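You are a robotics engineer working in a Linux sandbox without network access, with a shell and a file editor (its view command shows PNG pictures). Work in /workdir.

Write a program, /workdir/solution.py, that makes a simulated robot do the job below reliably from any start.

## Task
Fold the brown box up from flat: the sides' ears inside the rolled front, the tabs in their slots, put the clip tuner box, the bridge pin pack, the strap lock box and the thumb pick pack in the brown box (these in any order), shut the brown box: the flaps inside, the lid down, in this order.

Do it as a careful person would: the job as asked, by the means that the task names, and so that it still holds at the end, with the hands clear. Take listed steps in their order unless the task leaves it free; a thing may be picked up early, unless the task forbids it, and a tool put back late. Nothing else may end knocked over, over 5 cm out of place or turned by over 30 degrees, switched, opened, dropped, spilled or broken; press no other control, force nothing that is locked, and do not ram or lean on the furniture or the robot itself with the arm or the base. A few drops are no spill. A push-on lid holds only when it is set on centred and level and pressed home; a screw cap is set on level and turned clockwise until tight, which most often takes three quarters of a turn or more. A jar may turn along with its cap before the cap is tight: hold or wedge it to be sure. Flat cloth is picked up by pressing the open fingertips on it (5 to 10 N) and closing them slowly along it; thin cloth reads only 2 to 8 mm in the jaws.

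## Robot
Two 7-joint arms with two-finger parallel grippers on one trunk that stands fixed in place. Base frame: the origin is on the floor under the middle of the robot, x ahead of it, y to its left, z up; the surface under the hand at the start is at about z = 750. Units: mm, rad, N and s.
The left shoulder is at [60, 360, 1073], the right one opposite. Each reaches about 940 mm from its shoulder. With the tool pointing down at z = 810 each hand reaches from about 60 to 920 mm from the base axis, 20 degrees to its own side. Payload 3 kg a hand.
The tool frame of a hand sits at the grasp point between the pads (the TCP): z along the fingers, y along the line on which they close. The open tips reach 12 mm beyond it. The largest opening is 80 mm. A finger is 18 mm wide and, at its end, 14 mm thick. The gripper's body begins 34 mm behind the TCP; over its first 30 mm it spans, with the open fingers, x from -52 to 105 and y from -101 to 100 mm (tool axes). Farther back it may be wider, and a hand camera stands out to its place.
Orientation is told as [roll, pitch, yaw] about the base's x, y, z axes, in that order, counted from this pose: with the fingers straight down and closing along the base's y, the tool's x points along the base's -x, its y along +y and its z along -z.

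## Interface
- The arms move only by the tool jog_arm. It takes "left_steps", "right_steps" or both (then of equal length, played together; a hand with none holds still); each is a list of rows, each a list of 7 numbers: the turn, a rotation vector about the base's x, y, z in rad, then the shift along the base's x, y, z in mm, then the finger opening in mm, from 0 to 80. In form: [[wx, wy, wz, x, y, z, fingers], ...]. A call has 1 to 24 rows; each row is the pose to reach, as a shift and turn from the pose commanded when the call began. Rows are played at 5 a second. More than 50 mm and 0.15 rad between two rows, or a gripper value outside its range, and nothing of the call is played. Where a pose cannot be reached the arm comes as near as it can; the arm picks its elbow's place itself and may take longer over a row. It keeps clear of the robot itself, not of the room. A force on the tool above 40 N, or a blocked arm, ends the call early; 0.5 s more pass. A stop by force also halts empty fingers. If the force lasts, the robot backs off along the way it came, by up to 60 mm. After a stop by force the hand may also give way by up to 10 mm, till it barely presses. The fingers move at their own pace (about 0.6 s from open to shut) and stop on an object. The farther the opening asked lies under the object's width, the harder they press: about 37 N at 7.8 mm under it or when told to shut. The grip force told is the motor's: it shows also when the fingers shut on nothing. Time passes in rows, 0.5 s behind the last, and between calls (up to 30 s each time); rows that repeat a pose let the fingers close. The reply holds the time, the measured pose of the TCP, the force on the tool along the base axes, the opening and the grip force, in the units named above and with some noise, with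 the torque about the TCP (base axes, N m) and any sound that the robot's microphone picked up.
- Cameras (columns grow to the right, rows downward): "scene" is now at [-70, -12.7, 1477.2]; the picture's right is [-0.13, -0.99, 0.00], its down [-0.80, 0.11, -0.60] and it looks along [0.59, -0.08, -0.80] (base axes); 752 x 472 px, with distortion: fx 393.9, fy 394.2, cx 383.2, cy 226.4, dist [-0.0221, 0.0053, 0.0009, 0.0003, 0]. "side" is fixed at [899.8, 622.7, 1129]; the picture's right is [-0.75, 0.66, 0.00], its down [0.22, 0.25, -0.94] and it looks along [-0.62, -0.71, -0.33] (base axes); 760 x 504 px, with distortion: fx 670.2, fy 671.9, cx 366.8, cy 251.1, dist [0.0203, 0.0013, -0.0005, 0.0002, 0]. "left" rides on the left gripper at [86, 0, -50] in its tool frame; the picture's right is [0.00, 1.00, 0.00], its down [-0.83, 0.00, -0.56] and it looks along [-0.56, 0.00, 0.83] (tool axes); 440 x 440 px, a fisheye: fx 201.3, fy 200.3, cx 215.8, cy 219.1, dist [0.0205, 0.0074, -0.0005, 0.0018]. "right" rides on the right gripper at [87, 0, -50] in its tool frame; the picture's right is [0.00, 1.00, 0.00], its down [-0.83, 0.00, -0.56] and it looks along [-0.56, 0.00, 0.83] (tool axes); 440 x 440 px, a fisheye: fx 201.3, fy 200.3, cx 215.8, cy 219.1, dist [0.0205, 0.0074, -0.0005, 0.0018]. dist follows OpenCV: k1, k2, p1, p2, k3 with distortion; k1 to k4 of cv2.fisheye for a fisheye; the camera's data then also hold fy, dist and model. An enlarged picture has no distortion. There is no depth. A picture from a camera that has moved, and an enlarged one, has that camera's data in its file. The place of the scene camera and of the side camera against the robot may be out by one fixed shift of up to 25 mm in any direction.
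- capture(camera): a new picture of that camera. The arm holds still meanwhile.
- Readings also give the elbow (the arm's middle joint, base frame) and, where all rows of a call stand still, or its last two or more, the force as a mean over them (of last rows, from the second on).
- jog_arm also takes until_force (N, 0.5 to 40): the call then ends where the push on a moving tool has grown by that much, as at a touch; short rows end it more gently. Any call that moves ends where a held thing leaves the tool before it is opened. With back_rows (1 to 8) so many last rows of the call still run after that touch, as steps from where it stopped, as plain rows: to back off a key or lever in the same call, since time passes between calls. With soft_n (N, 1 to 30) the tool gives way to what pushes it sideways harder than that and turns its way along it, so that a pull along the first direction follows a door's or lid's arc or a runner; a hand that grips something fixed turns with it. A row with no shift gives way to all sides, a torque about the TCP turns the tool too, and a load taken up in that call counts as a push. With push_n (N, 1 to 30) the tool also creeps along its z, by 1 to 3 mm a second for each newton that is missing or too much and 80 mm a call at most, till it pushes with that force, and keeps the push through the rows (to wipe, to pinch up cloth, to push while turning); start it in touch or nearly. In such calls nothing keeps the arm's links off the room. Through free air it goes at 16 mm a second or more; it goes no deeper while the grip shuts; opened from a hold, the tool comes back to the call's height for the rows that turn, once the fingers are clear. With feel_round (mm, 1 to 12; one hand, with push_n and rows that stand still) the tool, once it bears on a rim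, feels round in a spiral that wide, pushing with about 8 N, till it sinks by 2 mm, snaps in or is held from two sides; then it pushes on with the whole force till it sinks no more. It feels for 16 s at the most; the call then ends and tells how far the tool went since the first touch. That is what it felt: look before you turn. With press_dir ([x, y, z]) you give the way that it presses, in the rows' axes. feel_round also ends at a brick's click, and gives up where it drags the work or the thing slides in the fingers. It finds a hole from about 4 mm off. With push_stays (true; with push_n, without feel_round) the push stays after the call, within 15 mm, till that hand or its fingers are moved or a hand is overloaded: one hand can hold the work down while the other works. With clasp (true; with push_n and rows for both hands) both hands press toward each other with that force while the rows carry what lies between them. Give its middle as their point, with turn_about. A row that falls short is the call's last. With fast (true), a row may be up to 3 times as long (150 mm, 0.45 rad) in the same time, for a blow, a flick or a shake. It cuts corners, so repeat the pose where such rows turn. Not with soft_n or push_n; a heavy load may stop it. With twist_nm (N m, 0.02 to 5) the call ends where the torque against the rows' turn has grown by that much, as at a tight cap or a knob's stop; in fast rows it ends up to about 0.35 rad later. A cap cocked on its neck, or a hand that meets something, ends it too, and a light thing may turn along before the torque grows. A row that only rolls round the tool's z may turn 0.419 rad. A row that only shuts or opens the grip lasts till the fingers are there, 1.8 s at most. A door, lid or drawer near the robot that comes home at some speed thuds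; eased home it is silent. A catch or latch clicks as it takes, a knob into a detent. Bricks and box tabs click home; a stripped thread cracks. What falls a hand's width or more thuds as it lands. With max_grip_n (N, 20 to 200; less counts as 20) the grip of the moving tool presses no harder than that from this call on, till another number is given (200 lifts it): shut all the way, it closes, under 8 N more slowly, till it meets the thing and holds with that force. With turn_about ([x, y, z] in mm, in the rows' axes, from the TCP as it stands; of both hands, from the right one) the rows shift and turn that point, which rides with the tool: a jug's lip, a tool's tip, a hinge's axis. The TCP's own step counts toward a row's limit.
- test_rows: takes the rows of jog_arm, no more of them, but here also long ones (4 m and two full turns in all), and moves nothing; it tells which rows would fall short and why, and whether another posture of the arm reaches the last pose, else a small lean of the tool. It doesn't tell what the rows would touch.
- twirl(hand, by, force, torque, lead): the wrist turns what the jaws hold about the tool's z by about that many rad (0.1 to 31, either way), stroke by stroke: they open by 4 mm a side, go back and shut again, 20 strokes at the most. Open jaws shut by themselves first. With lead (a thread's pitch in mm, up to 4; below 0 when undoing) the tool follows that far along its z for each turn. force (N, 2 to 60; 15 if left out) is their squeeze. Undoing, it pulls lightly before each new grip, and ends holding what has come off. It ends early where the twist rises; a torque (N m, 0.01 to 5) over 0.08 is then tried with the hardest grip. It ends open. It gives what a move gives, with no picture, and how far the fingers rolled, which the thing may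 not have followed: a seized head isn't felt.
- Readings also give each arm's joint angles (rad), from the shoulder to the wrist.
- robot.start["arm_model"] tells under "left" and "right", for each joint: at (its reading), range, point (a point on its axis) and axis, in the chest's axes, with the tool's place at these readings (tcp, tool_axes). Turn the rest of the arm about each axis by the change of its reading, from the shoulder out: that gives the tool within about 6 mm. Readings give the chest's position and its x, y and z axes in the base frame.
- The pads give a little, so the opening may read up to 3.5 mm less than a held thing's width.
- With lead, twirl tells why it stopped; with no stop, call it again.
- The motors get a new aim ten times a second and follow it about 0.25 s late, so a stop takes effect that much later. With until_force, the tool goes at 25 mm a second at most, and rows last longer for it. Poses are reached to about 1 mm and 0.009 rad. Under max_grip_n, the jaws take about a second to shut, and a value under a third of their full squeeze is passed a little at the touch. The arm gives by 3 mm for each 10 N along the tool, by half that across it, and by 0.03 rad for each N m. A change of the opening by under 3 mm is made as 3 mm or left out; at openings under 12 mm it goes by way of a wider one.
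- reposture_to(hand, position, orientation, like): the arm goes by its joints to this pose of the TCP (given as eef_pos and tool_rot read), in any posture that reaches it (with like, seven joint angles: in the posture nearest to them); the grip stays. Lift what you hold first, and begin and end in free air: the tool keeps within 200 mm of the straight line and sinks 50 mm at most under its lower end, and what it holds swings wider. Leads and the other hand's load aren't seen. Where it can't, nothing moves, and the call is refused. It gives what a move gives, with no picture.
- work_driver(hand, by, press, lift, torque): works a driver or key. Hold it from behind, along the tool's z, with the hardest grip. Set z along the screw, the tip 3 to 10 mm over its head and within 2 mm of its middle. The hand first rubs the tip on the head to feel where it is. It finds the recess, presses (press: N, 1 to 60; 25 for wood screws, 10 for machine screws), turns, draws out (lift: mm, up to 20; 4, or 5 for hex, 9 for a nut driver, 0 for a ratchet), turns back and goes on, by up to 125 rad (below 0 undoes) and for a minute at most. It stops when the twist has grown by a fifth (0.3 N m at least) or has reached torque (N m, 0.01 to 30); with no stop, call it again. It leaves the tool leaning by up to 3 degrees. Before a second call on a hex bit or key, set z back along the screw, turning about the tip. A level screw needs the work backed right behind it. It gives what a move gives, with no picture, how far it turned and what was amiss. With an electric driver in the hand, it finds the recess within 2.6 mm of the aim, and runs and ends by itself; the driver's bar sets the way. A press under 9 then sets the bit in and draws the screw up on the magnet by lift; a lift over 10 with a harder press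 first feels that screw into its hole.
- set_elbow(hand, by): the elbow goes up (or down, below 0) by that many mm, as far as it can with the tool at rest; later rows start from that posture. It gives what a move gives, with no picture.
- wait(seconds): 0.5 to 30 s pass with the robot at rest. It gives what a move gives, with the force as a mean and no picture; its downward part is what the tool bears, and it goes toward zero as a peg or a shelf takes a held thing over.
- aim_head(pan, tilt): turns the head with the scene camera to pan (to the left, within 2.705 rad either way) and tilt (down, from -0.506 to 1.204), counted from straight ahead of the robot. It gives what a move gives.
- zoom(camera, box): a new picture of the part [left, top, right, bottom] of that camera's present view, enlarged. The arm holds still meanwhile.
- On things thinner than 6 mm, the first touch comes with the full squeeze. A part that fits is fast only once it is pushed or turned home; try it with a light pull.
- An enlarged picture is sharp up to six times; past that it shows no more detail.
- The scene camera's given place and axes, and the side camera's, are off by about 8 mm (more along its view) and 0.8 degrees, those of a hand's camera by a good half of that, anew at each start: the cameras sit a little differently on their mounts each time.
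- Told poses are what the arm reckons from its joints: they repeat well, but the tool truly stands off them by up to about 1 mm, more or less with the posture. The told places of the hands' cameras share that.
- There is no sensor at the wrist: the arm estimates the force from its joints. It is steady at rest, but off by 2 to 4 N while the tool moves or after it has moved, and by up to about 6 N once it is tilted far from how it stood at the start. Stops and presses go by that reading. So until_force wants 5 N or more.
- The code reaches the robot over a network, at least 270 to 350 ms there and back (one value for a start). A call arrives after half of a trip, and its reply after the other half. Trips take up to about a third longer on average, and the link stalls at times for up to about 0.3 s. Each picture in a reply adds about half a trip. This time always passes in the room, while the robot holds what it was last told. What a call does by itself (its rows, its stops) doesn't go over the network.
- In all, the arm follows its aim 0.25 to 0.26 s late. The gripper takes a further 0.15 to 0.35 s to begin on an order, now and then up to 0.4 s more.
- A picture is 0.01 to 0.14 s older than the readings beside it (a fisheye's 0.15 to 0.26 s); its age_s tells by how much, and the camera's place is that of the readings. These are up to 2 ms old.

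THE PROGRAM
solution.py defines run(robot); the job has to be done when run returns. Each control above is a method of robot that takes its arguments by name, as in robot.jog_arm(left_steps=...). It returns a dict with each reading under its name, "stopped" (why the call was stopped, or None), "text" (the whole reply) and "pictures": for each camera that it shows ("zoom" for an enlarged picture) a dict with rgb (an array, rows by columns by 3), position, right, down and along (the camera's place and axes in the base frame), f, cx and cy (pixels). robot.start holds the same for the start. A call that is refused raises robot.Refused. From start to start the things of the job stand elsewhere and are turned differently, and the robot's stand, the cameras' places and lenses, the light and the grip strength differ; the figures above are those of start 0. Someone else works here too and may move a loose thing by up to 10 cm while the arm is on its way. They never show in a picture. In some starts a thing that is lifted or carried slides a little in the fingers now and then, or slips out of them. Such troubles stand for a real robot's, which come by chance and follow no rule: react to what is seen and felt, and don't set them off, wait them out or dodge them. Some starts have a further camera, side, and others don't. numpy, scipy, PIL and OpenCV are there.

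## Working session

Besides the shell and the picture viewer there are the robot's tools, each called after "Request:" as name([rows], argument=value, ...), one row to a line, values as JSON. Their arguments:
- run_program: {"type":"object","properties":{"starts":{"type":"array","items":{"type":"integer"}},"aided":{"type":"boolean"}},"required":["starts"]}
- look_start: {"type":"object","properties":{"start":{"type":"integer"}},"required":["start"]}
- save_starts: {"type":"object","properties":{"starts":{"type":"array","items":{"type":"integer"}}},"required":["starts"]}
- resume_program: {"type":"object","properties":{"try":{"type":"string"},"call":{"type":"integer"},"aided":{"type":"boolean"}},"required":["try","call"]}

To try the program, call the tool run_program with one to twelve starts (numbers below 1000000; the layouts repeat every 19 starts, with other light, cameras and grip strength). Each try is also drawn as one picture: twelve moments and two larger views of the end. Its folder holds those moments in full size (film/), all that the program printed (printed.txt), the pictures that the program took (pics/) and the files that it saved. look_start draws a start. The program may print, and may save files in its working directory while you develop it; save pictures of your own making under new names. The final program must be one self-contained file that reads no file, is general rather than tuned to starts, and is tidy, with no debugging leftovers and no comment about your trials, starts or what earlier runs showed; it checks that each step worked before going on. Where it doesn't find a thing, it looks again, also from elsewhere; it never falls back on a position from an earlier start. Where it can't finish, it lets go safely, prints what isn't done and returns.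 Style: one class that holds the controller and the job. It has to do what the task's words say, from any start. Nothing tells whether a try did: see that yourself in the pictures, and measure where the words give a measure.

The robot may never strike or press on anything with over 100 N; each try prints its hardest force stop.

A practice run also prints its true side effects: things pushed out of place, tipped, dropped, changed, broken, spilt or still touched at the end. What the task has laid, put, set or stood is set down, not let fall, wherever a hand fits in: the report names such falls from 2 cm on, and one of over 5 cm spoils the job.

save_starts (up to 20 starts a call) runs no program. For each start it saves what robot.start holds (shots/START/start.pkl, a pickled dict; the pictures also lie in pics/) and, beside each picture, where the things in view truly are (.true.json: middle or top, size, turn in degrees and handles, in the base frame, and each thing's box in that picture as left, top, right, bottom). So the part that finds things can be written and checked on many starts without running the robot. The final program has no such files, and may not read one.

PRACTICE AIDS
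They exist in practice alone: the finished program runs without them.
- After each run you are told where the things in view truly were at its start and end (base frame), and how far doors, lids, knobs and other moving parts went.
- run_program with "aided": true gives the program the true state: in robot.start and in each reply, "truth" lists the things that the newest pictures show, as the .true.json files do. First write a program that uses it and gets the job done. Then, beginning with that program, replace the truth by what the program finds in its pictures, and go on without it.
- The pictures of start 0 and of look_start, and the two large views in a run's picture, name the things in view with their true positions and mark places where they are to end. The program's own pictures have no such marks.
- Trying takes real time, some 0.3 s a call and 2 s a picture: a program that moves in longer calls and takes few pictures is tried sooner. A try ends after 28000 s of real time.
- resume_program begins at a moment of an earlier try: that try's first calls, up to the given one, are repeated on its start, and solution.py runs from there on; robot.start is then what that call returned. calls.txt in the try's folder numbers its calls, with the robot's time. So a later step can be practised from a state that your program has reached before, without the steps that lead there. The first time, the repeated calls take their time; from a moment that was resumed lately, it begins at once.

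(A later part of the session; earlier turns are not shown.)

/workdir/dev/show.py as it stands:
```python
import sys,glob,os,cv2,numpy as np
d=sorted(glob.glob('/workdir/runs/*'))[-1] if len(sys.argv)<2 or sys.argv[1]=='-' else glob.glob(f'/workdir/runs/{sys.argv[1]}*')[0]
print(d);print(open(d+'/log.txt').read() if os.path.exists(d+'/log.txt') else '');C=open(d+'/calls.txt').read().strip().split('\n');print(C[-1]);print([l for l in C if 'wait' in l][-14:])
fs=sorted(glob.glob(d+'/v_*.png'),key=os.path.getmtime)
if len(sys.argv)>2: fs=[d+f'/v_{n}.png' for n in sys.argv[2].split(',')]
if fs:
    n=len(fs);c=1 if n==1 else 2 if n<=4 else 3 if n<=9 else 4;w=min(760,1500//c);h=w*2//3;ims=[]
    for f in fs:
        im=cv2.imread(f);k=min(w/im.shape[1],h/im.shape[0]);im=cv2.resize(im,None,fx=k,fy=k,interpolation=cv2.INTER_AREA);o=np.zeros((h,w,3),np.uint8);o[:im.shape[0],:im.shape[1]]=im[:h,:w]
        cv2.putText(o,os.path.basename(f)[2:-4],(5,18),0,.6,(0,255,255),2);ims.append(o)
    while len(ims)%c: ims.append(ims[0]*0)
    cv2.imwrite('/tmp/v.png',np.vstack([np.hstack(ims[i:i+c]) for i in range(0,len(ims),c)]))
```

Request:
run_program(starts=[0], aided=true)

```text
start 0: the program ran to its end; ended at 27 s after 80 calls; force stops 0; side effects: none; picture: runs/032_start0/film.png
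truly, at the start (base frame, mm): brown box middle [470.0, -182.0, 751.0], turned 3.0 degrees; clip tuner box middle [413.0, -466.0, 759.0], turned -106.0 degrees; brown box inside top [470.0, -181.0, 753.0], turned 3.0 degrees; bridge pin pack middle [383.0, 216.0, 758.0], turned -86.0 degrees; strap lock box middle [568.0, -462.0, 759.0], turned 48.0 degrees; thumb pick pack middle [511.0, 246.0, 758.0], turned -52.0 degrees; brown box inner wall middle [480.0, -355.0, 751.0], turned to 0.0 degrees (shut 90.0, open 0.0); brown box wall top middle [478.0, -327.0, 751.0], turned to -0.0 degrees (shut 90.0, open 0.0); brown box right front ear middle [571.0, -294.0, 751.0], turned to -0.0 degrees (shut 90.0, open 0.0); brown box front wall middle [477.0, -299.0, 751.0], turned to -0.0 degrees (shut 90.0, open 0.0); cross screwdriver middle [645.0, 120.0, 765.0], turned -97.0 degrees; brown box left front ear middle [383.0, -305.0, 751.0], turned to -0.0 degrees (shut 90.0, open 0.0); largest hex key middle [727.0, 130.0, 765.0], turned to -0.0 degrees (shut 0.0, open 180.0); microfibre cloth middle [737.0, -402.0, 753.0], its own corners [[602.0, -290.0, 753.0], [623.0, -528.0, 754.0], [864.0, -509.0, 753.0], [843.0, -271.0, 753.0]], 100% lying open; second hex key middle [733.0, 136.0, 765.0], turned to -0.0 degrees (shut 0.0, open 180.0); third hex key middle [737.0, 141.0, 765.0], turned to -0.0 degrees (shut 0.0, open 180.0)
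truly, at the end (base frame, mm): brown box middle [470.0, -182.0, 751.0], turned 3.0 degrees; clip tuner box middle [413.0, -466.0, 759.0], turned -106.0 degrees; brown box inside top [470.0, -181.0, 753.0], turned 3.0 degrees; bridge pin pack middle [383.0, 216.0, 758.0], turned -86.0 degrees; strap lock box middle [568.0, -462.0, 759.0], turned 48.0 degrees; thumb pick pack middle [511.0, 246.0, 758.0], turned -52.0 degrees; brown box inner wall middle [480.0, -355.0, 751.0], turned to 0.0 degrees (shut 90.0, open 0.0); brown box wall top middle [478.0, -327.0, 751.0], turned to -0.0 degrees (shut 90.0, open 0.0); brown box right front ear middle [571.0, -294.0, 751.0], turned to -0.0 degrees (shut 90.0, open 0.0); brown box front wall middle [477.0, -299.0, 751.0], turned to -0.0 degrees (shut 90.0, open 0.0); cross screwdriver middle [645.0, 120.0, 765.0], turned -97.0 degrees; brown box left front ear middle [383.0, -305.0, 751.0], turned to -0.0 degrees (shut 90.0, open 0.0); largest hex key middle [727.0, 130.0, 765.0], turned to -0.0 degrees (shut 0.0, open 180.0); microfibre cloth middle [737.0, -402.0, 753.0], its own corners [[602.0, -290.0, 753.0], [623.0, -528.0, 754.0], [864.0, -509.0, 753.0], [843.0, -271.0, 753.0]], 100% lying open; second hex key middle [733.0, 136.0, 765.0], turned to -0.0 degrees (shut 0.0, open 180.0); third hex key middle [737.0, 141.0, 765.0], turned to -0.0 degrees (shut 0.0, open 180.0)
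truly, parts that move: brown box inner wall turns from 90 (shut) to 0 (open) degrees: 0 at the start, 0 to 0 on the way, 0 at the end; brown box wall top turns from 90 (shut) to 0 (open) degrees: -0 at the start, -0 to -0 on the way, -0 at the end; brown box right front ear turns from 90 (shut) to 0 (open) degrees: -0 at the start, -0 to -0 on the way, -0 at the end; brown box front wall turns from 90 (shut) to 0 (open) degrees: -0 at the start, -0 to -0 on the way, -0 at the end; brown box left front ear turns from 90 (shut) to 0 (open) degrees: -0 at the start, -0 to -0 on the way, -0 at the end; largest hex key turns from 0 (shut) to 180 (open) degrees: -0 at the start, -0 to -0 on the way, -0 at the end; second hex key turns from 0 (shut) to 180 (open) degrees: -0 at the start, -0 to -0 on the way, -0 at the end; third hex key turns from 0 (shut) to 180 (open) degrees: -0 at the start, -0 to -0 on the way, -0 at the end
```

```bash
cd /workdir/dev; python3 show.py
```

```text
/workdir/runs/032_start0
hook depth: x, lowest z
165 ['ok', 'body12@3']
172 ['ok', 'ok']
180 ['ok', 'ok']
188 ['ok', 'ok']
420 -227 near left ok         ok         ok         arm13@7   
420 -227 near right shou79@3   shou81@3   shou95@3   shou81@3  
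450 -180 near left ok         ok         ok         arm20@7   
450 -180 near right shou43@3   shou44@3   shou58@3   shou44@3  
450 -80 near left arm11@7    ok         ok         arm20@7   
450 -80 near right arm46@3    arm37@3    body80@3   arm37@3   
400 20 near left ok         arm8@7     shou38@3   arm13@7   
400 20 near right arm22@3    arm124@3   arm115@3   arm124@3  
537 -53 near left ok         ok         ok         arm18@7   
537 -53 near right arm52@3    arm28@3    arm17@3    arm28@3   
420 13 near left ok         arm10@7    ok         arm13@7   
420 13 near right arm13@3    arm112@3   arm115@3   arm112@3  
450 160 near left shou38@3   shou41@3   shou55@3   shou41@3  
450 160 near right arm37@3    arm52@3    arm51@3    arm52@3   
400 260 near left stre9@3    shou103@3  stre20@3   shou103@3 
400 260 near right arm23@3    arm38@3    arm38@3    arm38@3   
537 187 near left stre52@3   stre41@3   stre59@3   stre41@3  
537 187 near right arm51@3    arm52@3    arm56@3    arm52@3   

80 26.6 s test_rows
[]
```

```bash
cd /workdir; ls; ls dev; cat dev/lib.py
```

```text
dev
pics
runs
shots
solution.py
start0
cam.py
e1.py
e2.py
e3.py
e4.py
e5.py
e6.py
e7.py
e8.py
e9.py
edge.py
edges.pkl
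kin.py
lib.py
mk.sh
show.py
steps.py
steps_old.py
import numpy as np, cv2, json, pickle, glob
from scipy.spatial.transform import Rotation as Rot
R0=np.diag([-1.,1.,-1.])
def rv(v): return Rot.from_rotvec(np.asarray(v,float)).as_matrix()
def rx(d): return rv([np.radians(d),0,0])
def ry(d): return rv([0,np.radians(d),0])
def rz(d): return rv([0,0,np.radians(d)])
def lg(R): return Rot.from_matrix(R).as_rotvec()
def A(*a): return np.array(a,float)
def project(c,P):
    d=np.asarray(P,float)-c['position']
    x,y,z=d@c['right'],d@c['down'],d@c['along']
    m=c.get('model')
    if m=='fisheye':
        r=np.hypot(x,y)+1e-9;t=np.arctan2(r,z);k=c['dist'];t2=t*t
        s=t*(1+t2*(k[0]+t2*(k[1]+t2*(k[2]+t2*k[3]))))/r
        u,v=x*s,y*s
    else:
        u,v=x/z,y/z
        if m=='radial':
            k1,k2,p1,p2,k3=c['dist'];r2=u*u+v*v;s=1+r2*(k1+r2*(k2+r2*k3))
            u,v=u*s+2*p1*u*v+p2*(r2+2*u*u),v*s+p1*(r2+2*v*v)+2*p2*u*v
    return np.stack([c['cx']+c['f']*u,c['cy']+c.get('fy',c['f'])*v],-1)
class Bot:
    strict=True
    def __init__(s,robot):
        s.r=robot;s.last=robot.start;s.f=open('log.txt','w');s.cmd={};s.w={};s.T={};s.n=0
        s.cams=dict(robot.start.get('pictures',{}))
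        s.take(robot.start)
        if 'left_eef_pos' not in s.last: s.take(robot.wait(seconds=0.5))
        for h in('left','right'): s.sync(h);s.w[h]=s.last[h+'_width']
        s.hist={}
        if s.last['time_s']>0.6:
            key=(s.last['time_s'],*s.last['left_eef_pos'],*s.last['right_eef_pos'])
            for f in sorted(glob.glob('/workdir/runs/*/cmd.pkl'))[::-1]:
                H=pickle.load(open(f,'rb'));k=[k for k in H if np.abs(np.subtract(k,key)).max()<.6]
                if k: s.cmd,s.w,s.O,s.B,T,s.cams=H[k[-1]];s.T={**T,**s.T};s.log('resumed',f[-22:],k[-1][0]);break
            else: s.log('NO STATE')
    def mark(s,tag):
        s.wait(0.5);l=s.last;s.log('MARK',tag,'t',l['time_s'])
        cams={c:{**v,'rgb':np.zeros(v['rgb'].shape[:2]+(0,))} for c,v in s.cams.items() if c in('side','scene')}
        s.hist[(l['time_s'],*l['left_eef_pos'],*l['right_eef_pos'])]=(dict(s.cmd),dict(s.w),s.O,s.B,dict(s.T),cams);pickle.dump(s.hist,open('cmd.pkl','wb'))
    def log(s,*a):
        print(*[np.round(x,1) if isinstance(x,(np.ndarray,float)) else x for x in a],file=s.f,flush=True)
    def take(s,r):
        if 'left_eef_pos' in r: s.last=r
        for t in r.get('truth') or []: s.T[t['name'].replace('brown box ','')]=t
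        s.fresh=[t['name'].replace('brown box ','') for t in r.get('truth') or []]
        return r
    def meas(s,h):
        return np.array(s.last[h+'_eef_pos']),Rot.from_euler('xyz',s.last[h+'_tool_rot']).as_matrix()@R0
    def F(s,h): return np.array(s.last.get(h+'_mean force',s.last[h+'_ft_force']))
    def sync(s,h): s.cmd[h]=s.meas(h)
    def frame(s,org=None,yaw=None):
        if org is None:
            b=s.T['brown box'];org=b['centre'][:2];yaw=b['yaw']
            if 'lid flap' in s.T and abs(s.T['lid flap']['pivot'][2]-751)<2 and 'inner wall' in s.T and abs(s.T['inner wall']['pivot'][2]-751)<2:
                d=np.array(s.T['lid flap']['pivot'])-s.T['inner wall']['pivot'];yaw=np.degrees(np.arctan2(-d[0],d[1]))
        s.O=A(org[0],org[1],750);s.B=rz(yaw)
    def W(s,p,R): return s.O+s.B@p,s.B@R
    def inbox(s,h):
        p,R=s.meas(h);return s.B.T@(p-s.O),s.B.T@R
    def state(s,tag=''):
        o=[]
        for n in s.fresh:
            t=s.T[n]
            if 'now' in t and 'hex' not in n:
                o.append(f"{''.join(w[0] if w in('left','right') else w[:2] for w in n.split())}={t['now']:.0f}")
                if 'ear' in n:
                    q=s.B.T@(np.array(t['pivot'])-s.O);pass
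            
        b=s.T.get('brown box')
        if b: o.append(f"box{np.round(s.B.T@(np.array(b['centre'])-s.O))} y{b['yaw']} t{b['tilt']}")
        s.log('  S',tag,' '.join(o))
    def hand(s,h,tag=''):
        p,R=s.inbox(h);s.log('  H',tag,h,p,'w',s.last[h+'_width'],'F',s.B.T@s.F(h),'q56',s.last[h+'_joint angles'][4:6])
    def dense(s,h,path,v,om):
        """path: list of (p,R,w) in the base frame -> one pose per row"""
        p0,Ra=s.cmd[h];out=[]
        for p,R,w in path:
            d=lg(R@Ra.T);n=max(1,int(np.ceil(max(np.linalg.norm(p-p0)/v,np.linalg.norm(d)/om))))
            for i in range(1,n+1): out.append((p0+(p-p0)*i/n,rv(d*i/n)@Ra,w))
            p0,Ra=p,R
        return out
    def go(s,left=None,right=None,v=40,om=0.14,box=True,**kw):
        P={}
        for h,path in(('left',left),('right',right)):
            if path is None: continue
            if isinstance(path,tuple): path=[path]
            path=[(*(s.W(np.asarray(q[0],float),q[1]) if box else (np.asarray(q[0],float),q[1])),q[2] if len(q)>2 else s.w[h]) for q in path]
            P[h]=s.dense(h,path,v,om)
        N=max(map(len,P.values()))
        for h in P: P[h]+=[P[h][-1]]*(N-len(P[h]))
        for k in range(0,N,24):
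            a={}
            for h in P:
                p0,Ra=s.cmd[h];a[h+'_steps']=[[*map(float,lg(R@Ra.T)),*map(float,p-p0),float(w)] for p,R,w in P[h][k:k+24]]
            r=s.take(s.r.jog_arm(**a,**kw));s.n+=1
            for h in P: q=P[h][k:k+24][-1];s.cmd[h]=q[:2];s.w[h]=q[2]
            extra=[l for l in r['text'].split('\n') if not l.startswith(('left_','right_','chest','head','time','left joints','right joints'))]
            extra=[l for l in extra if l!=r['stopped'] and not l.startswith('stops so far')]
            if extra or r['stopped']: s.log('  !',(r['stopped'] or '').split(';')[0][:110],extra or '')
            if r['stopped'] and 'passed its limit' in r['stopped']:
                for h in s.cmd: s.sync(h)
                if s.strict: raise SystemExit
            if r['stopped'] or 'push_n' in kw or 'soft_n' in kw or 'out of reach' in r['text']:
                for h in P: s.sync(h)
            if 'out of reach' in r['text'] and s.strict: raise SystemExit
            if r['stopped']: return r['stopped']
    def wait(s,t=0.5): s.take(s.r.wait(seconds=t))
    def cap(s,c):
        r=s.take(s.r.capture(camera=c));s.cams[c]=r['pictures'][c];return s.cams[c]
    def look(s,c,p=(0,0,20),half=170,box=True,name=None):
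        if c not in s.cams or c in('left','right'): s.cap(c)
        cam=s.cams[c];P=s.O+s.B@np.asarray(p,float) if box else np.asarray(p,float)
        u,v=project(cam,P);k=half*cam['f']/np.linalg.norm(P-cam['position']);H,W=cam['rgb'].shape[:2]
        r=s.take(s.r.zoom(camera=c,box=[int(max(0,u-k)),int(max(0,v-k*H/W)),int(min(W,u+k)),int(min(H,v+k*H/W))]))
        if name: cv2.imwrite(f'v_{name}.png',r['pictures']['zoom']['rgb'][:,:,::-1])
        return r['pictures']['zoom']
def tool(yaw=0,tilt=0,toward=0):
    """fingers down, turned by yaw about z; then the hand's body leaned by tilt toward the bearing 'toward'"""
    return rz(toward)@ry(tilt)@rz(-toward)@rz(yaw)@R0
def at(P,R,q,w):
    """pose that puts the tool's point q at P"""
    return (np.asarray(P,float)-R@np.asarray(q,float),R,w)
def pad(R,d,w):
    """tip edge of the pad of the finger that lies toward direction d"""
    return A(0,np.sign(R[:,1]@np.asarray(d,float))*w/2,11.5)
def boxframe(b):
    t=b.T['brown box'];b.frame(t['centre'][:2],np.degrees(np.arctan2(b.B[1,0],b.B[0,0])))

def finger_pts(w,depth,which=(1,-1)):
    """corners of the fingers up to that depth from the tips (tool frame)"""
    P=[]
    for s_ in which:
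        for d in np.linspace(0,depth,4):
            t=15.3+max(0,d-8)*10.7/38
            for x in(-8.8,8.8):
                P+=[(x,s_*w/2,12-d),(x,s_*(w/2+t),12-d)]
    return np.array(P)

def both(b,tag):
    b.state(tag);b.hand('left');b.hand('right')
def split(R,h):
    z=R[:,2];a=np.cross([0,0,-1],z);n=np.linalg.norm(a);t=a/n*np.arctan2(n,-z[2]) if n>1e-9 else a
    Y=rv(-t)@R@R0;y=np.degrees(np.arctan2(Y[1,0],Y[0,0]));lo=-115 if h=='right' else -245
    return (y-lo)%360+lo,t
def mv(b,left=None,right=None):
    P={}
    for h,path in(('left',left),('right',right)):
        if path is None: continue
        p0,Ra=b.cmd[h];out=[]
        for p,R,w in path:
            p,R=b.W(np.asarray(p,float),R);(y0,t0),(y1,t1)=split(Ra,h),split(R,h)
            n=int(np.ceil(max(1e-3,np.linalg.norm(p-p0)/80,(np.radians(abs(y1-y0))+np.linalg.norm(t1-t0))/.38)))
            out+=[(p0+(p-p0)*k,rv(t0+(t1-t0)*k)@rz(y0+(y1-y0)*k)@R0,w) for k in np.arange(1,n+1)/n]
            if len(path)>1: out.append(out[-1])
            p0,Ra=p,R
        P[h]=out
    b.go(**P,v=140,om=0.44,fast=True,box=False)
    for h in P: b.sync(h)

def run(robot):
    b=Bot(robot)
    try: main(b)
    except SystemExit: both(b,'ABORT');b.look('side',(0,0,40),220,name='abort')
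def test(b,box=True,**P):
    a={};N=max(map(len,P.values()))
    for h,path in P.items():
        p0,Ra=b.cmd[h];rows=[]
        for p,R,w in path+[path[-1]]*(N-len(path)):
            if box: p,R=b.W(np.asarray(p,float),R)
            rows.append([*map(float,lg(R@Ra.T)),*map(float,p-p0),float(w)])
        a[h+'_steps']=rows
    try: return b.r.test_rows(**a)['text']
    except b.r.Refused as e: return 'REFUSED '+str(e)
```

```bash
cd /workdir/dev; cat steps.py; echo ------; cat e7.py; echo -----; cat steps_old.py; echo ----; cat show.py; cat mk.sh
```

```text
OTHER={'left':'right','right':'left'}
def along_y(g,lean): return tool(180 if g>0 else 0,lean,0 if g>0 else 180)
def along_x(g,lean): return tool(-90 if g>0 else 90,lean,0 if g>0 else 180)
def press(b,h,n,rows=2):
    p,R=b.cmd[h];b.go(**{h:[(p,R,b.w[h])]*rows},box=False,push_n=n,push_stays=True,press_dir=[0,0,-1])
def lift(b,h,dz,v=40):
    b.sync(h);p,R=b.cmd[h];b.go(**{h:[(p+A(0,0,dz),R,b.w[h])]},box=False,v=v);b.sync(h)
def u(a): return np.cos(np.radians(a)),np.sin(np.radians(a))
def slide(b,org,yaw):
    pts={'right':(118,-50),'left':(105,245)}
    def q(h,dx,z): return at((pts[h][0]+dx,pts[h][1],z),along_y(1,0),(-8.8,0,12),0)
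    mv(b,**{h:[q(h,8,60)] for h in pts});b.go(**{h:[q(h,8,15),q(h,8,4),q(h,8,-.8),q(h,8,-.8)] for h in pts},v=25)
    z={h:b.inbox(h)[0][2]-12+.9 for h in pts};b.log(z)
    b.go(**{h:[q(h,8,z[h]+1),q(h,8,z[h]),q(h,-1,z[h])] for h in pts},v=5)
    b.frame(org,yaw);b.go(**{h:[q(h,-1,z[h])] for h in pts},v=10,om=.05)
    b.go(**{h:[q(h,6,z[h]+3),q(h,6,60)] for h in pts},v=30)
def pair(b,near,hx,d,y,w,rep,top=52,end=168):
    far=OTHER[near];ex=hx+d
    def pin(x,z,dy=-25,lean=16): return at((x,y+dy,z),along_y(1,lean),(0,0,12),w)
    def S(g,x,z,lean,dy=0): return at((g*x,y+dy,z),along_y(g,lean),(-8.8,0,12),w)
    def H(x,z,depth=8,lean=25): return at((x,y+25,z),along_y(-1,lean),(-8.8,0,12-depth),w)
    def G(**k): return {{'near':near,'far':far}[a]:v for a,v in k.items()}
    mv(b,**G(far=[pin(hx+14,45)],near=[H(-ex-10,45)]))
    b.go(**G(far=[pin(hx+14,15),pin(hx+14,7),pin(hx+14,5)],near=[H(-ex-10,20),H(-ex-10,1)]),v=25);press(b,far,20)
    def Z(a,dr): c,s=u(a);return H(hx-(ex+hx+dr)*c,1+(ex+hx+dr)*s)
    b.go(**G(near=[Z(0,2),Z(.5,-3),Z(2,-5),Z(5,-6)]+[Z(a,-7) for a in(10,17,24,31,38,45,top,top)]),v=28);rep('z')
    b.go(**G(near=[Z(a,dr) for a,dr in((40,-5),(28,-2),(18,6),(14,18))]),v=45);rep('z rest')
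    b.go(**G(far=[pin(hx+14,25),pin(hx+14,55),pin(-20,55)],near=[H(-ex-14,1)]),v=40);b.sync(far);rep('z free')
    b.go(**G(far=[pin(-20,15),pin(-20,7),pin(-20,5)]),v=25);press(b,far,20)
    def N(a,dr): c,s=u(a);return H(-hx-(d+dr)*c,1+(d+dr)*s)
    b.go(**G(near=[N(0,6),N(0,1),N(4,-3),N(14,-4),N(28,-4),N(42,-4),N(55,-4),N(62,-4),N(62,-4)]),v=28);rep('n')
    b.go(**G(near=[N(40,0),N(20,10),S(-1,ex+8,8,14,20)]),v=30)
    b.go(**G(far=[pin(-20,30),pin(-20,60),S(1,ex+10,55,14),S(1,ex+10,20,14),S(1,ex+8,6,14)]),v=40);rep('n free');b.mark('set')
def squeeze(b,near,hx,d,y,w,rep,end=168):
    far=OTHER[near];ex=hx+d
    def G(**k): return {{'near':near,'far':far}[a]:v for a,v in k.items()}
    def S(g,x,z,lean,dy=0): return at((g*x,y+dy,z),along_y(g,lean),(-8.8,0,12),w)
    def two(L): return G(far=[S(1,x,z,l,-9) for x,z,l in L],near=[S(-1,x,z,l,9) for x,z,l in L])
    def Q(a,r=d*.68,n=1.4): c,s=u(a);return (hx+r*c+n*s,1.4+r*s-n*c,14)
    b.go(**two([(ex+6,6,14),(ex-12,6,14),(ex-22,9,14),(hx+16,14,14)]),v=10);rep('sq')
    b.go(**two([Q(75),Q(90)]),v=10);rep('sq')
    b.go(**two([Q(a) for a in(105,120,135,150,160,end,end,end)]),v=12);rep('top')
    b.go(**two([Q(a) for a in(150,125,100,80)]+[(hx+15,75,14)]),v=25);b.sync('left');b.sync('right')
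------
def main(b):
    def rep(t): b.look('side',(0,0,40),200,name=t.replace(' ',''));both(b,t)
    b.frame((470,-182),3.4)
    slide(b,(297+96,-182),0);rep('slid');b.frame()
    mv(b,left=[at((-60,200,120),along_y(-1,10),(0,0,12),80)]);b.mark('slid')
    pair(b,'left',68.6,49.4,0,80,rep)
-----
FAR={1:'left',-1:'right'}
def along_y(g,lean): return tool(-180 if g>0 else 0,lean,0 if g>0 else 180)
def along_x(g,lean): return tool(-90 if g>0 else 90,lean,0 if g>0 else 180)
def press(b,h,n,rows=3):
    t=b.last['time_s'];p,R=b.cmd[h];b.go(**{h:[(p,R,b.w[h])]*rows},box=False,push_n=n,push_stays=True,press_dir=[0,0,-1])
def ear(b,g,f,rep=None,top=163):
    """g: side (+1 far), f: end (+1 back)"""
    R=tool(90);pts=finger_pts(0,26)@R.T
    def P(a,z=22,off=0,r=38):
        t=np.radians(a);u=A(-g*np.sin(t),f*np.cos(t),0);n=A(g*np.cos(t),f*np.sin(t),0)
        c=A(g*68.6,f*88.2,z+12)+r*u+n*(1.4+off-(pts@n).min());return (c,R,0)
    b.go(right=[P(0,62,10)]);b.go(right=[P(0,22,10)],v=25)
    b.go(right=[P(a) for a in list(np.arange(0,top,20))+[top,top,top]],v=16)
    if rep: rep('ear')
    b.go(right=[P(top-25),P(top-50,35),P(top-60,62)],v=25)

def chord(hx,d,th):
    t=np.radians(th);x,z=2*hx+d*np.cos(t),d*np.sin(t);return np.hypot(x,z),np.degrees(np.arctan2(z,x))

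def pair(b,hx,d,y,yl,rep,w=80,top=44,bite=5.5,end=168,elbow=0):
    ex=hx+d
    def pin(g,z): return at((g*(hx+14),y,z),along_y(g,7),(0,0,12),w)
    RL=along_x(-1,2.2)
    def E(x,z): return at((-x,yl,z),RL,pad(RL,(-1,0,0),80),80)
    def S(g,x,z,lean=7): return at((g*x,y+g*9,z),along_y(g,lean),(-8.8,0,12),w)
    mv(b,left=[pin(1,35)],right=[E(ex+7,35)])
    if elbow:
        b.log(b.last['right_elbow'],b.last['right_joint angles']);b.take(b.r.set_elbow(hand='right',by=elbow));b.log(b.last['time_s'],b.last['right_elbow'],b.last['right_joint angles'],b.last['text'][-200:]);b.sync('right')
    b.go(left=[pin(1,12),pin(1,5),pin(1,3)],right=[E(ex+7,12),E(ex+6,3),E(ex+5,-.7)],v=25)
    press(b,'left',20,2)
    r=ex+hx-bite
    def C(a,dr=0): t=np.radians(a);return E((r+dr)*np.cos(t)-hx,(r+dr)*np.sin(t))
    b.go(right=[E(ex,-.7),E(ex-bite,-.7),E(ex-bite,-.7)]+[C(a) for a in(1.5,5,10,16,22,22)],v=25)
    rep('z0')
    b.go(right=[C(14,4),C(10,15),E(ex+7,5),E(ex+4,0)],v=40)
    rep('z0 rest')
    b.go(right=[E(ex-bite-1,0),C(1.5,-1)]+[C(a,-2) for a in(5,11,18,25,32,38,top,top)],v=25)
    rep('z1')
    b.go(right=[C(top-10),C(top-20),C(top-26,6),C(top-28,20),C(top-20,30)],v=40)
    rep('z1 rest')
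    b.go(left=[pin(1,20),pin(1,55)],v=40)
    mv(b,left=[S(1,ex+9,45)],right=[pin(-1,45)])
    rep('z1 free')
    b.go(left=[S(1,ex+8,15),S(1,ex+7,4),S(1,ex+5,2)],right=[pin(-1,15),pin(-1,5),pin(-1,3)],v=30)
    press(b,'right',20,2)
    r2,o=chord(hx,d,42)
    def D(a,dr=0): t=np.radians(a+o);r=r2+dr;return S(1,r*np.cos(t)-hx-1,r*np.sin(t)-12)
    b.go(left=[S(1,ex-2,2),S(1,ex-8,3),S(1,ex-10,10)]+[D(a) for a in(0,7,15,22,29,36,top,top)],v=25)
    rep('z2')
    b.go(left=[D(top-10,2),D(top-20,6),D(top-30,12),D(top-32,25)],v=40)
    b.go(right=[pin(-1,20),pin(-1,35),S(-1,ex+10,35)],left=[S(1,ex+12,40)],v=40);b.sync('left');b.sync('right')
    rep('z2 free');b.mark('set')
    def two(L): return {FAR[g]:[S(g,*q) for q in L] for g in(1,-1)}
    def P(a,dx,dz,lean): t=np.radians(a);return (hx+d*np.cos(t)+1.4*np.sin(t)+dx,1.4+d*np.sin(t)+dz,lean)
    def Q(a,r=d*.68,n=1.4,lean=14): t=np.radians(a);return (hx+r*np.cos(t)+n*np.sin(t),1.4+r*np.sin(t)-n*np.cos(t),lean)
    b.go(**two([(ex+10,12,7),(ex+8,2,7),(ex,2,7),(ex-5,2,7),P(26,-2,-16,7),P(35,-2,-17,8)]),v=12);rep('sq')
    b.go(**two([P(45,-2,-17,10),P(60,-2,-18,12),P(75,-2,-18,14),P(90,-2,-18,14)]),v=12);rep('sq')
    b.go(**two([Q(a) for a in(105,120,135,150,160,end,end,end)]),v=12);rep('top')
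    b.go(**two([Q(a) for a in(150,125,100,80)]+[(hx+15,75,10)]),v=25);b.sync('left');b.sync('right')
----
import sys,glob,os,cv2,numpy as np
d=sorted(glob.glob('/workdir/runs/*'))[-1] if len(sys.argv)<2 or sys.argv[1]=='-' else glob.glob(f'/workdir/runs/{sys.argv[1]}*')[0]
print(d);print(open(d+'/log.txt').read() if os.path.exists(d+'/log.txt') else '');C=open(d+'/calls.txt').read().strip().split('\n');print(C[-1]);print([l for l in C if 'wait' in l][-14:])
fs=sorted(glob.glob(d+'/v_*.png'),key=os.path.getmtime)
if len(sys.argv)>2: fs=[d+f'/v_{n}.png' for n in sys.argv[2].split(',')]
if fs:
    n=len(fs);c=1 if n==1 else 2 if n<=4 else 3 if n<=9 else 4;w=min(760,1500//c);h=w*2//3;ims=[]
    for f in fs:
        im=cv2.imread(f);k=min(w/im.shape[1],h/im.shape[0]);im=cv2.resize(im,None,fx=k,fy=k,interpolation=cv2.INTER_AREA);o=np.zeros((h,w,3),np.uint8);o[:im.shape[0],:im.shape[1]]=im[:h,:w]
        cv2.putText(o,os.path.basename(f)[2:-4],(5,18),0,.6,(0,255,255),2);ims.append(o)
    while len(ims)%c: ims.append(ims[0]*0)
    cv2.imwrite('/tmp/v.png',np.vstack([np.hstack(ims[i:i+c]) for i in range(0,len(ims),c)]))
#!/bin/bash
cat /workdir/dev/lib.py /workdir/dev/steps.py /workdir/dev/$1 > /workdir/solution.py
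```

```bash
cd /workdir/dev; cat kin.py; cat edge.py; cat cam.py; cat ../shots/0/pics/*scene*.true.json | head -150; ls ../runs | tail -5; ls ../runs/031_start0
```

```text
import pickle,json,numpy as np
from lib import *
def start(i): return pickle.load(open(f'/workdir/shots/{i}/start.pkl','rb'))
def truth(i):
    import glob
    T={}
    for f in glob.glob(f'/workdir/shots/{i}/pics/*.true.json'):
        for t in json.load(open(f))['things']: T[t['name']]=t
    return T
class Arm:
    def __init__(s,S,h):
        m=S['arm_model'][h];s.m=m;J=m['joints'];s.at=np.array([j['at'] for j in J]);s.rng=np.array([j['range'] for j in J]);s.pt=np.array([j['point'] for j in J]);s.ax=np.array([j['axis'] for j in J]);s.ax/=np.linalg.norm(s.ax,axis=1)[:,None]
        s.tcp=np.array(m['tcp']);s.R=np.array(m['tool_axes']).T;s.C=np.array(S['chest position']);s.CA=np.array(S['chest axes']).T
    def fk(s,q):
        R=s.CA;t=s.C;P=[];Z=[]
        for k in range(7):
            P.append(R@s.pt[k]+t);Z.append(R@s.ax[k]);Q=rv(s.ax[k]*(q[k]-s.at[k]));t=t+R@(s.pt[k]-Q@s.pt[k]);R=R@Q
        p=R@s.tcp+t;J=np.array([[*np.cross(z,p-o)/300,*z] for o,z in zip(P,Z)]).T
        return p,R@s.R,J,np.array(P)
    def ik(s,q,p,R,n=60):
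        for i in range(n):
            a,Q,J,_=s.fk(q);e=np.r_[(p-a)/300,lg(R@Q.T)];k=np.linalg.norm(e)
            if k<1e-4: break
            q=q+J.T@np.linalg.solve(J@J.T+1e-3*np.eye(6),e*min(1,.2/k))
        return q,k
import cv2,numpy as np,pickle
from kin import *
def rect(c,O,B,xr,yr,res,z=0):
    ys,xs=np.meshgrid(np.arange(yr[1],yr[0],-res),np.arange(xr[1],xr[0],-res))
    P=np.stack([xs,ys,0*xs+z],-1)@B.T+O;uv=project(c,P).astype(np.float32)
    return cv2.remap(c['rgb'],uv[...,0],uv[...,1],1)
def samp(im,c,P):
    uv=project(c,P).astype(np.float32);return cv2.remap(im,uv[...,0],uv[...,1],1)
def bench(c,O,B):
    rgb=c['rgb'].astype(np.float32)+4;red=rgb[...,0]-rgb[...,1]
    best=[]
    for a in np.arange(-35,35.1,.5):
        s,d=np.meshgrid(np.arange(-330,450,6.),np.arange(-300,-60,1.));P=np.stack([d,s,0*d],-1)@(B@rz(a)).T+O
        v=samp(red,c,P);g=np.clip(v[6:]-v[:-6],-12,12).mean(1)*(np.median(v[6:],axis=1)>.6*np.median(v[-40:].max(0)))
        k=g.argmax();best.append((g[k],a,-300+3+k))
    return max(best)
if __name__=='__main__':
    out={};ims=[]
    for i in range(19):
        S=start(i);c=S['pictures']['scene'];T=truth(i);t=T['brown box'];B=rz(t['yaw']);O=A(*t['centre'][:2],750)
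        g,a,d=bench(c,O,B);E=B@rz(a);n=E[:,0];out[i]=(t['yaw']+a,O@n+d)
        it=[np.round((E.T@(A(*T[k]['centre'])-O))[:2]-(d,0)).astype(int).tolist() for k in('clip tuner box','strap lock box','bridge pin pack','thumb pick pack') if k in T]
        print(i,f'g{g:.0f} rel {a:.0f} d {d} edge yaw {t["yaw"]+a:.0f} dist {O@n+d:.0f}',it)
        im=rect(c,O+n*d,E,(-140,360),(-400,500),3)[:,:,::-1].copy();cv2.line(im,(0,120),(20,120),(0,255,255));cv2.line(im,(280,120),(300,120),(0,255,255));cv2.putText(im,str(i),(5,20),0,.7,(0,255,255),2);ims.append(im)
    pickle.dump(out,open('edges.pkl','wb'));ims.append(im*0)
    cv2.imwrite('/tmp/l.png',np.vstack([np.hstack(ims[k:k+5]) for k in range(0,20,5)]))
import numpy as np, cv2, json
def load(path):
    c=json.load(open(path.replace('.png','.json')))
    c={k:(np.array(v) if isinstance(v,list) else v) for k,v in c.items()}
    c['rgb']=cv2.imread(path)[:,:,::-1].copy()
    return c
def project(c,P):
    d=np.asarray(P,float)-c['position']
    x,y,z=d@c['right'],d@c['down'],d@c['along']
    m=c.get('model')
    if m=='fisheye':
        r=np.hypot(x,y)+1e-9;t=np.arctan2(r,z);k=c['dist'];t2=t*t
        s=t*(1+t2*(k[0]+t2*(k[1]+t2*(k[2]+t2*k[3]))))/r
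        u,v=x*s,y*s
    else:
        u,v=x/z,y/z
        if m=='radial':
            k1,k2,p1,p2,k3=c['dist'];r2=u*u+v*v;s=1+r2*(k1+r2*(k2+r2*k3))
            u,v=u*s+2*p1*u*v+p2*(r2+2*u*u),v*s+p1*(r2+2*v*v)+2*p2*u*v
    return np.stack([c['cx']+c['f']*u,c['cy']+c.get('fy',c['f'])*v],-1)
def rect(c,org,yaw,xr,yr,z,res):
    # image rows: box x descending, columns: box y descending (as seen from robot)
    xs=np.arange(xr[1],xr[0],-res);ys=np.arange(yr[1],yr[0],-res)
    X,Y=np.meshgrid(xs,ys,indexing='ij');cs,sn=np.cos(yaw),np.sin(yaw)
    P=np.stack([org[0]+cs*X-sn*Y,org[1]+sn*X+cs*Y,0*X+z],-1)
    uv=project(c,P).astype(np.float32)
    return cv2.remap(c['rgb'],uv[...,0],uv[...,1],cv2.INTER_CUBIC)
{"time_s": 0.0, "things": [{"name": "brown box", "centre": [470.0, -182.0, 751.0], "size": [138.0, 183.0, 3.0], "yaw": 3.0, "tilt": 0, "foot_top_z": [750.0, 753.0], "box": [383, 192, 475, 251]}, {"name": "clip tuner box", "centre": [413.0, -466.0, 759.0], "size": [62.0, 45.0, 18.0], "yaw": -106.0, "tilt": 0, "foot_top_z": [750.0, 768.0], "box": [539, 211, 570, 234]}, {"name": "brown box inside", "top": [470.0, -181.0, 753.0], "size": [111.0, 146.0], "yaw": 3.0}, {"name": "bridge pin pack", "centre": [383.0, 216.0, 758.0], "size": [55.0, 36.0, 16.0], "yaw": -86.0, "tilt": 0, "foot_top_z": [750.0, 766.0], "box": [238, 261, 266, 284]}, {"name": "strap lock box", "centre": [568.0, -462.0, 759.0], "size": [56.0, 42.0, 18.0], "yaw": 48.0, "tilt": 0, "foot_top_z": [750.0, 768.0], "box": [513, 164, 543, 187]}, {"name": "thumb pick pack", "centre": [511.0, 246.0, 758.0], "size": [50.0, 40.0, 17.0], "yaw": -52.0, "tilt": 0, "foot_top_z": [750.0, 767.0], "box": [227, 214, 256, 240]}, {"name": "brown box inner wall", "centre": [480.0, -355.0, 751.0], "handles": [[481.0, -372.0, 751.0]],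 "moves": "turns", "axis": [-1.0, -0.06, 0.0], "pivot": [479.0, -330.0, 751.0], "now": 0.0, "shut_open": [90.0, 0.0], "box": [478, 187, 518, 232]}, {"name": "brown box wall top", "centre": [478.0, -327.0, 751.0], "moves": "turns", "axis": [-1.0, -0.06, 0.0], "pivot": [478.0, -324.0, 751.0], "now": -0.0, "shut_open": [90.0, 0.0], "box": [476, 189, 498, 232]}, {"name": "brown box right front ear", "centre": [571.0, -294.0, 751.0], "handles": [[568.0, -317.0, 751.0]], "moves": "turns", "axis": [-1.0, -0.06, 0.0], "pivot": [570.0, -265.0, 751.0], "now": -0.0, "shut_open": [90.0, 0.0], "box": [449, 176, 477, 192]}, {"name": "brown box front wall", "centre": [477.0, -299.0, 751.0], "moves": "turns", "axis": [-1.0, -0.06, 0.0], "pivot": [475.0, -274.0, 751.0], "now": -0.0, "shut_open": [90.0, 0.0], "box": [456, 188, 497, 237]}, {"name": "cross screwdriver", "centre": [645.0, 120.0, 765.0], "size": [204.0, 34.0, 31.0], "yaw": -97.0, "tilt": 0, "foot_top_z": [750.0, 781.0], "handles": [[652.0, 176.0, 765.0]], "box": [254, 171, 337, 185]}, {"name": "brown box left front ear", "centre": [383.0, -305.0, 751.0], "handles": [[394.0, -327.0, 751.0]], "moves": "turns", "axis": [-1.0, -0.06, 0.0], "pivot": [381.0, -276.0, 751.0], "now": -0.0, "shut_open": [90.0, 0.0], "box": [474, 233, 505, 254]}, {"name": "largest hex key", "centre": [727.0, 130.0, 765.0], "handles": [[736.0, 86.0, 765.0]], "moves": "turns", "axis": [-0.98, -0.21, 0.0], "pivot": [718.0, 168.0, 765.0], "now": -0.0, "shut_open": [0.0, 180.0], "box": [275, 150, 311, 160]}, {"name": "microfibre cloth", "centre": [737.0, -402.0, 753.0], "corners": [[864.0, -509.0, 753.0], [843.0, -271.0, 753.0], [602.0, -290.0, 753.0], [623.0, -528.0, 754.0]], "top_z": 755.0, "own_corners": [[602.0, -290.0, 753.0], [623.0, -528.0, 754.0], [864.0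, -509.0, 753.0], [843.0, -271.0, 753.0]], "lies_open": 1.0, "box": [431, 105, 544, 175]}, {"name": "second hex key", "centre": [733.0, 136.0, 765.0], "handles": [[742.0, 93.0, 765.0]], "moves": "turns", "axis": [-0.98, -0.21, 0.0], "pivot": [725.0, 170.0, 765.0], "now": -0.0, "shut_open": [0.0, 180.0], "box": [274, 149, 309, 159]}, {"name": "third hex key", "centre": [737.0, 141.0, 765.0], "handles": [[746.0, 101.0, 765.0]], "moves": "turns", "axis": [-0.98, -0.21, 0.0], "pivot": [731.0, 171.0, 765.0], "now": -0.0, "shut_open": [0.0, 180.0], "box": [274, 149, 305, 156]}]}028_start0
029_start0
030_start0
031_start0
032_start0
calls.txt
cmd.pkl
film
film.png
log.txt
pics
printed.txt
solution.py
v_n.png
v_nfree.png
v_slid.png
v_z.png
v_zfree.png
v_zrest.png
```

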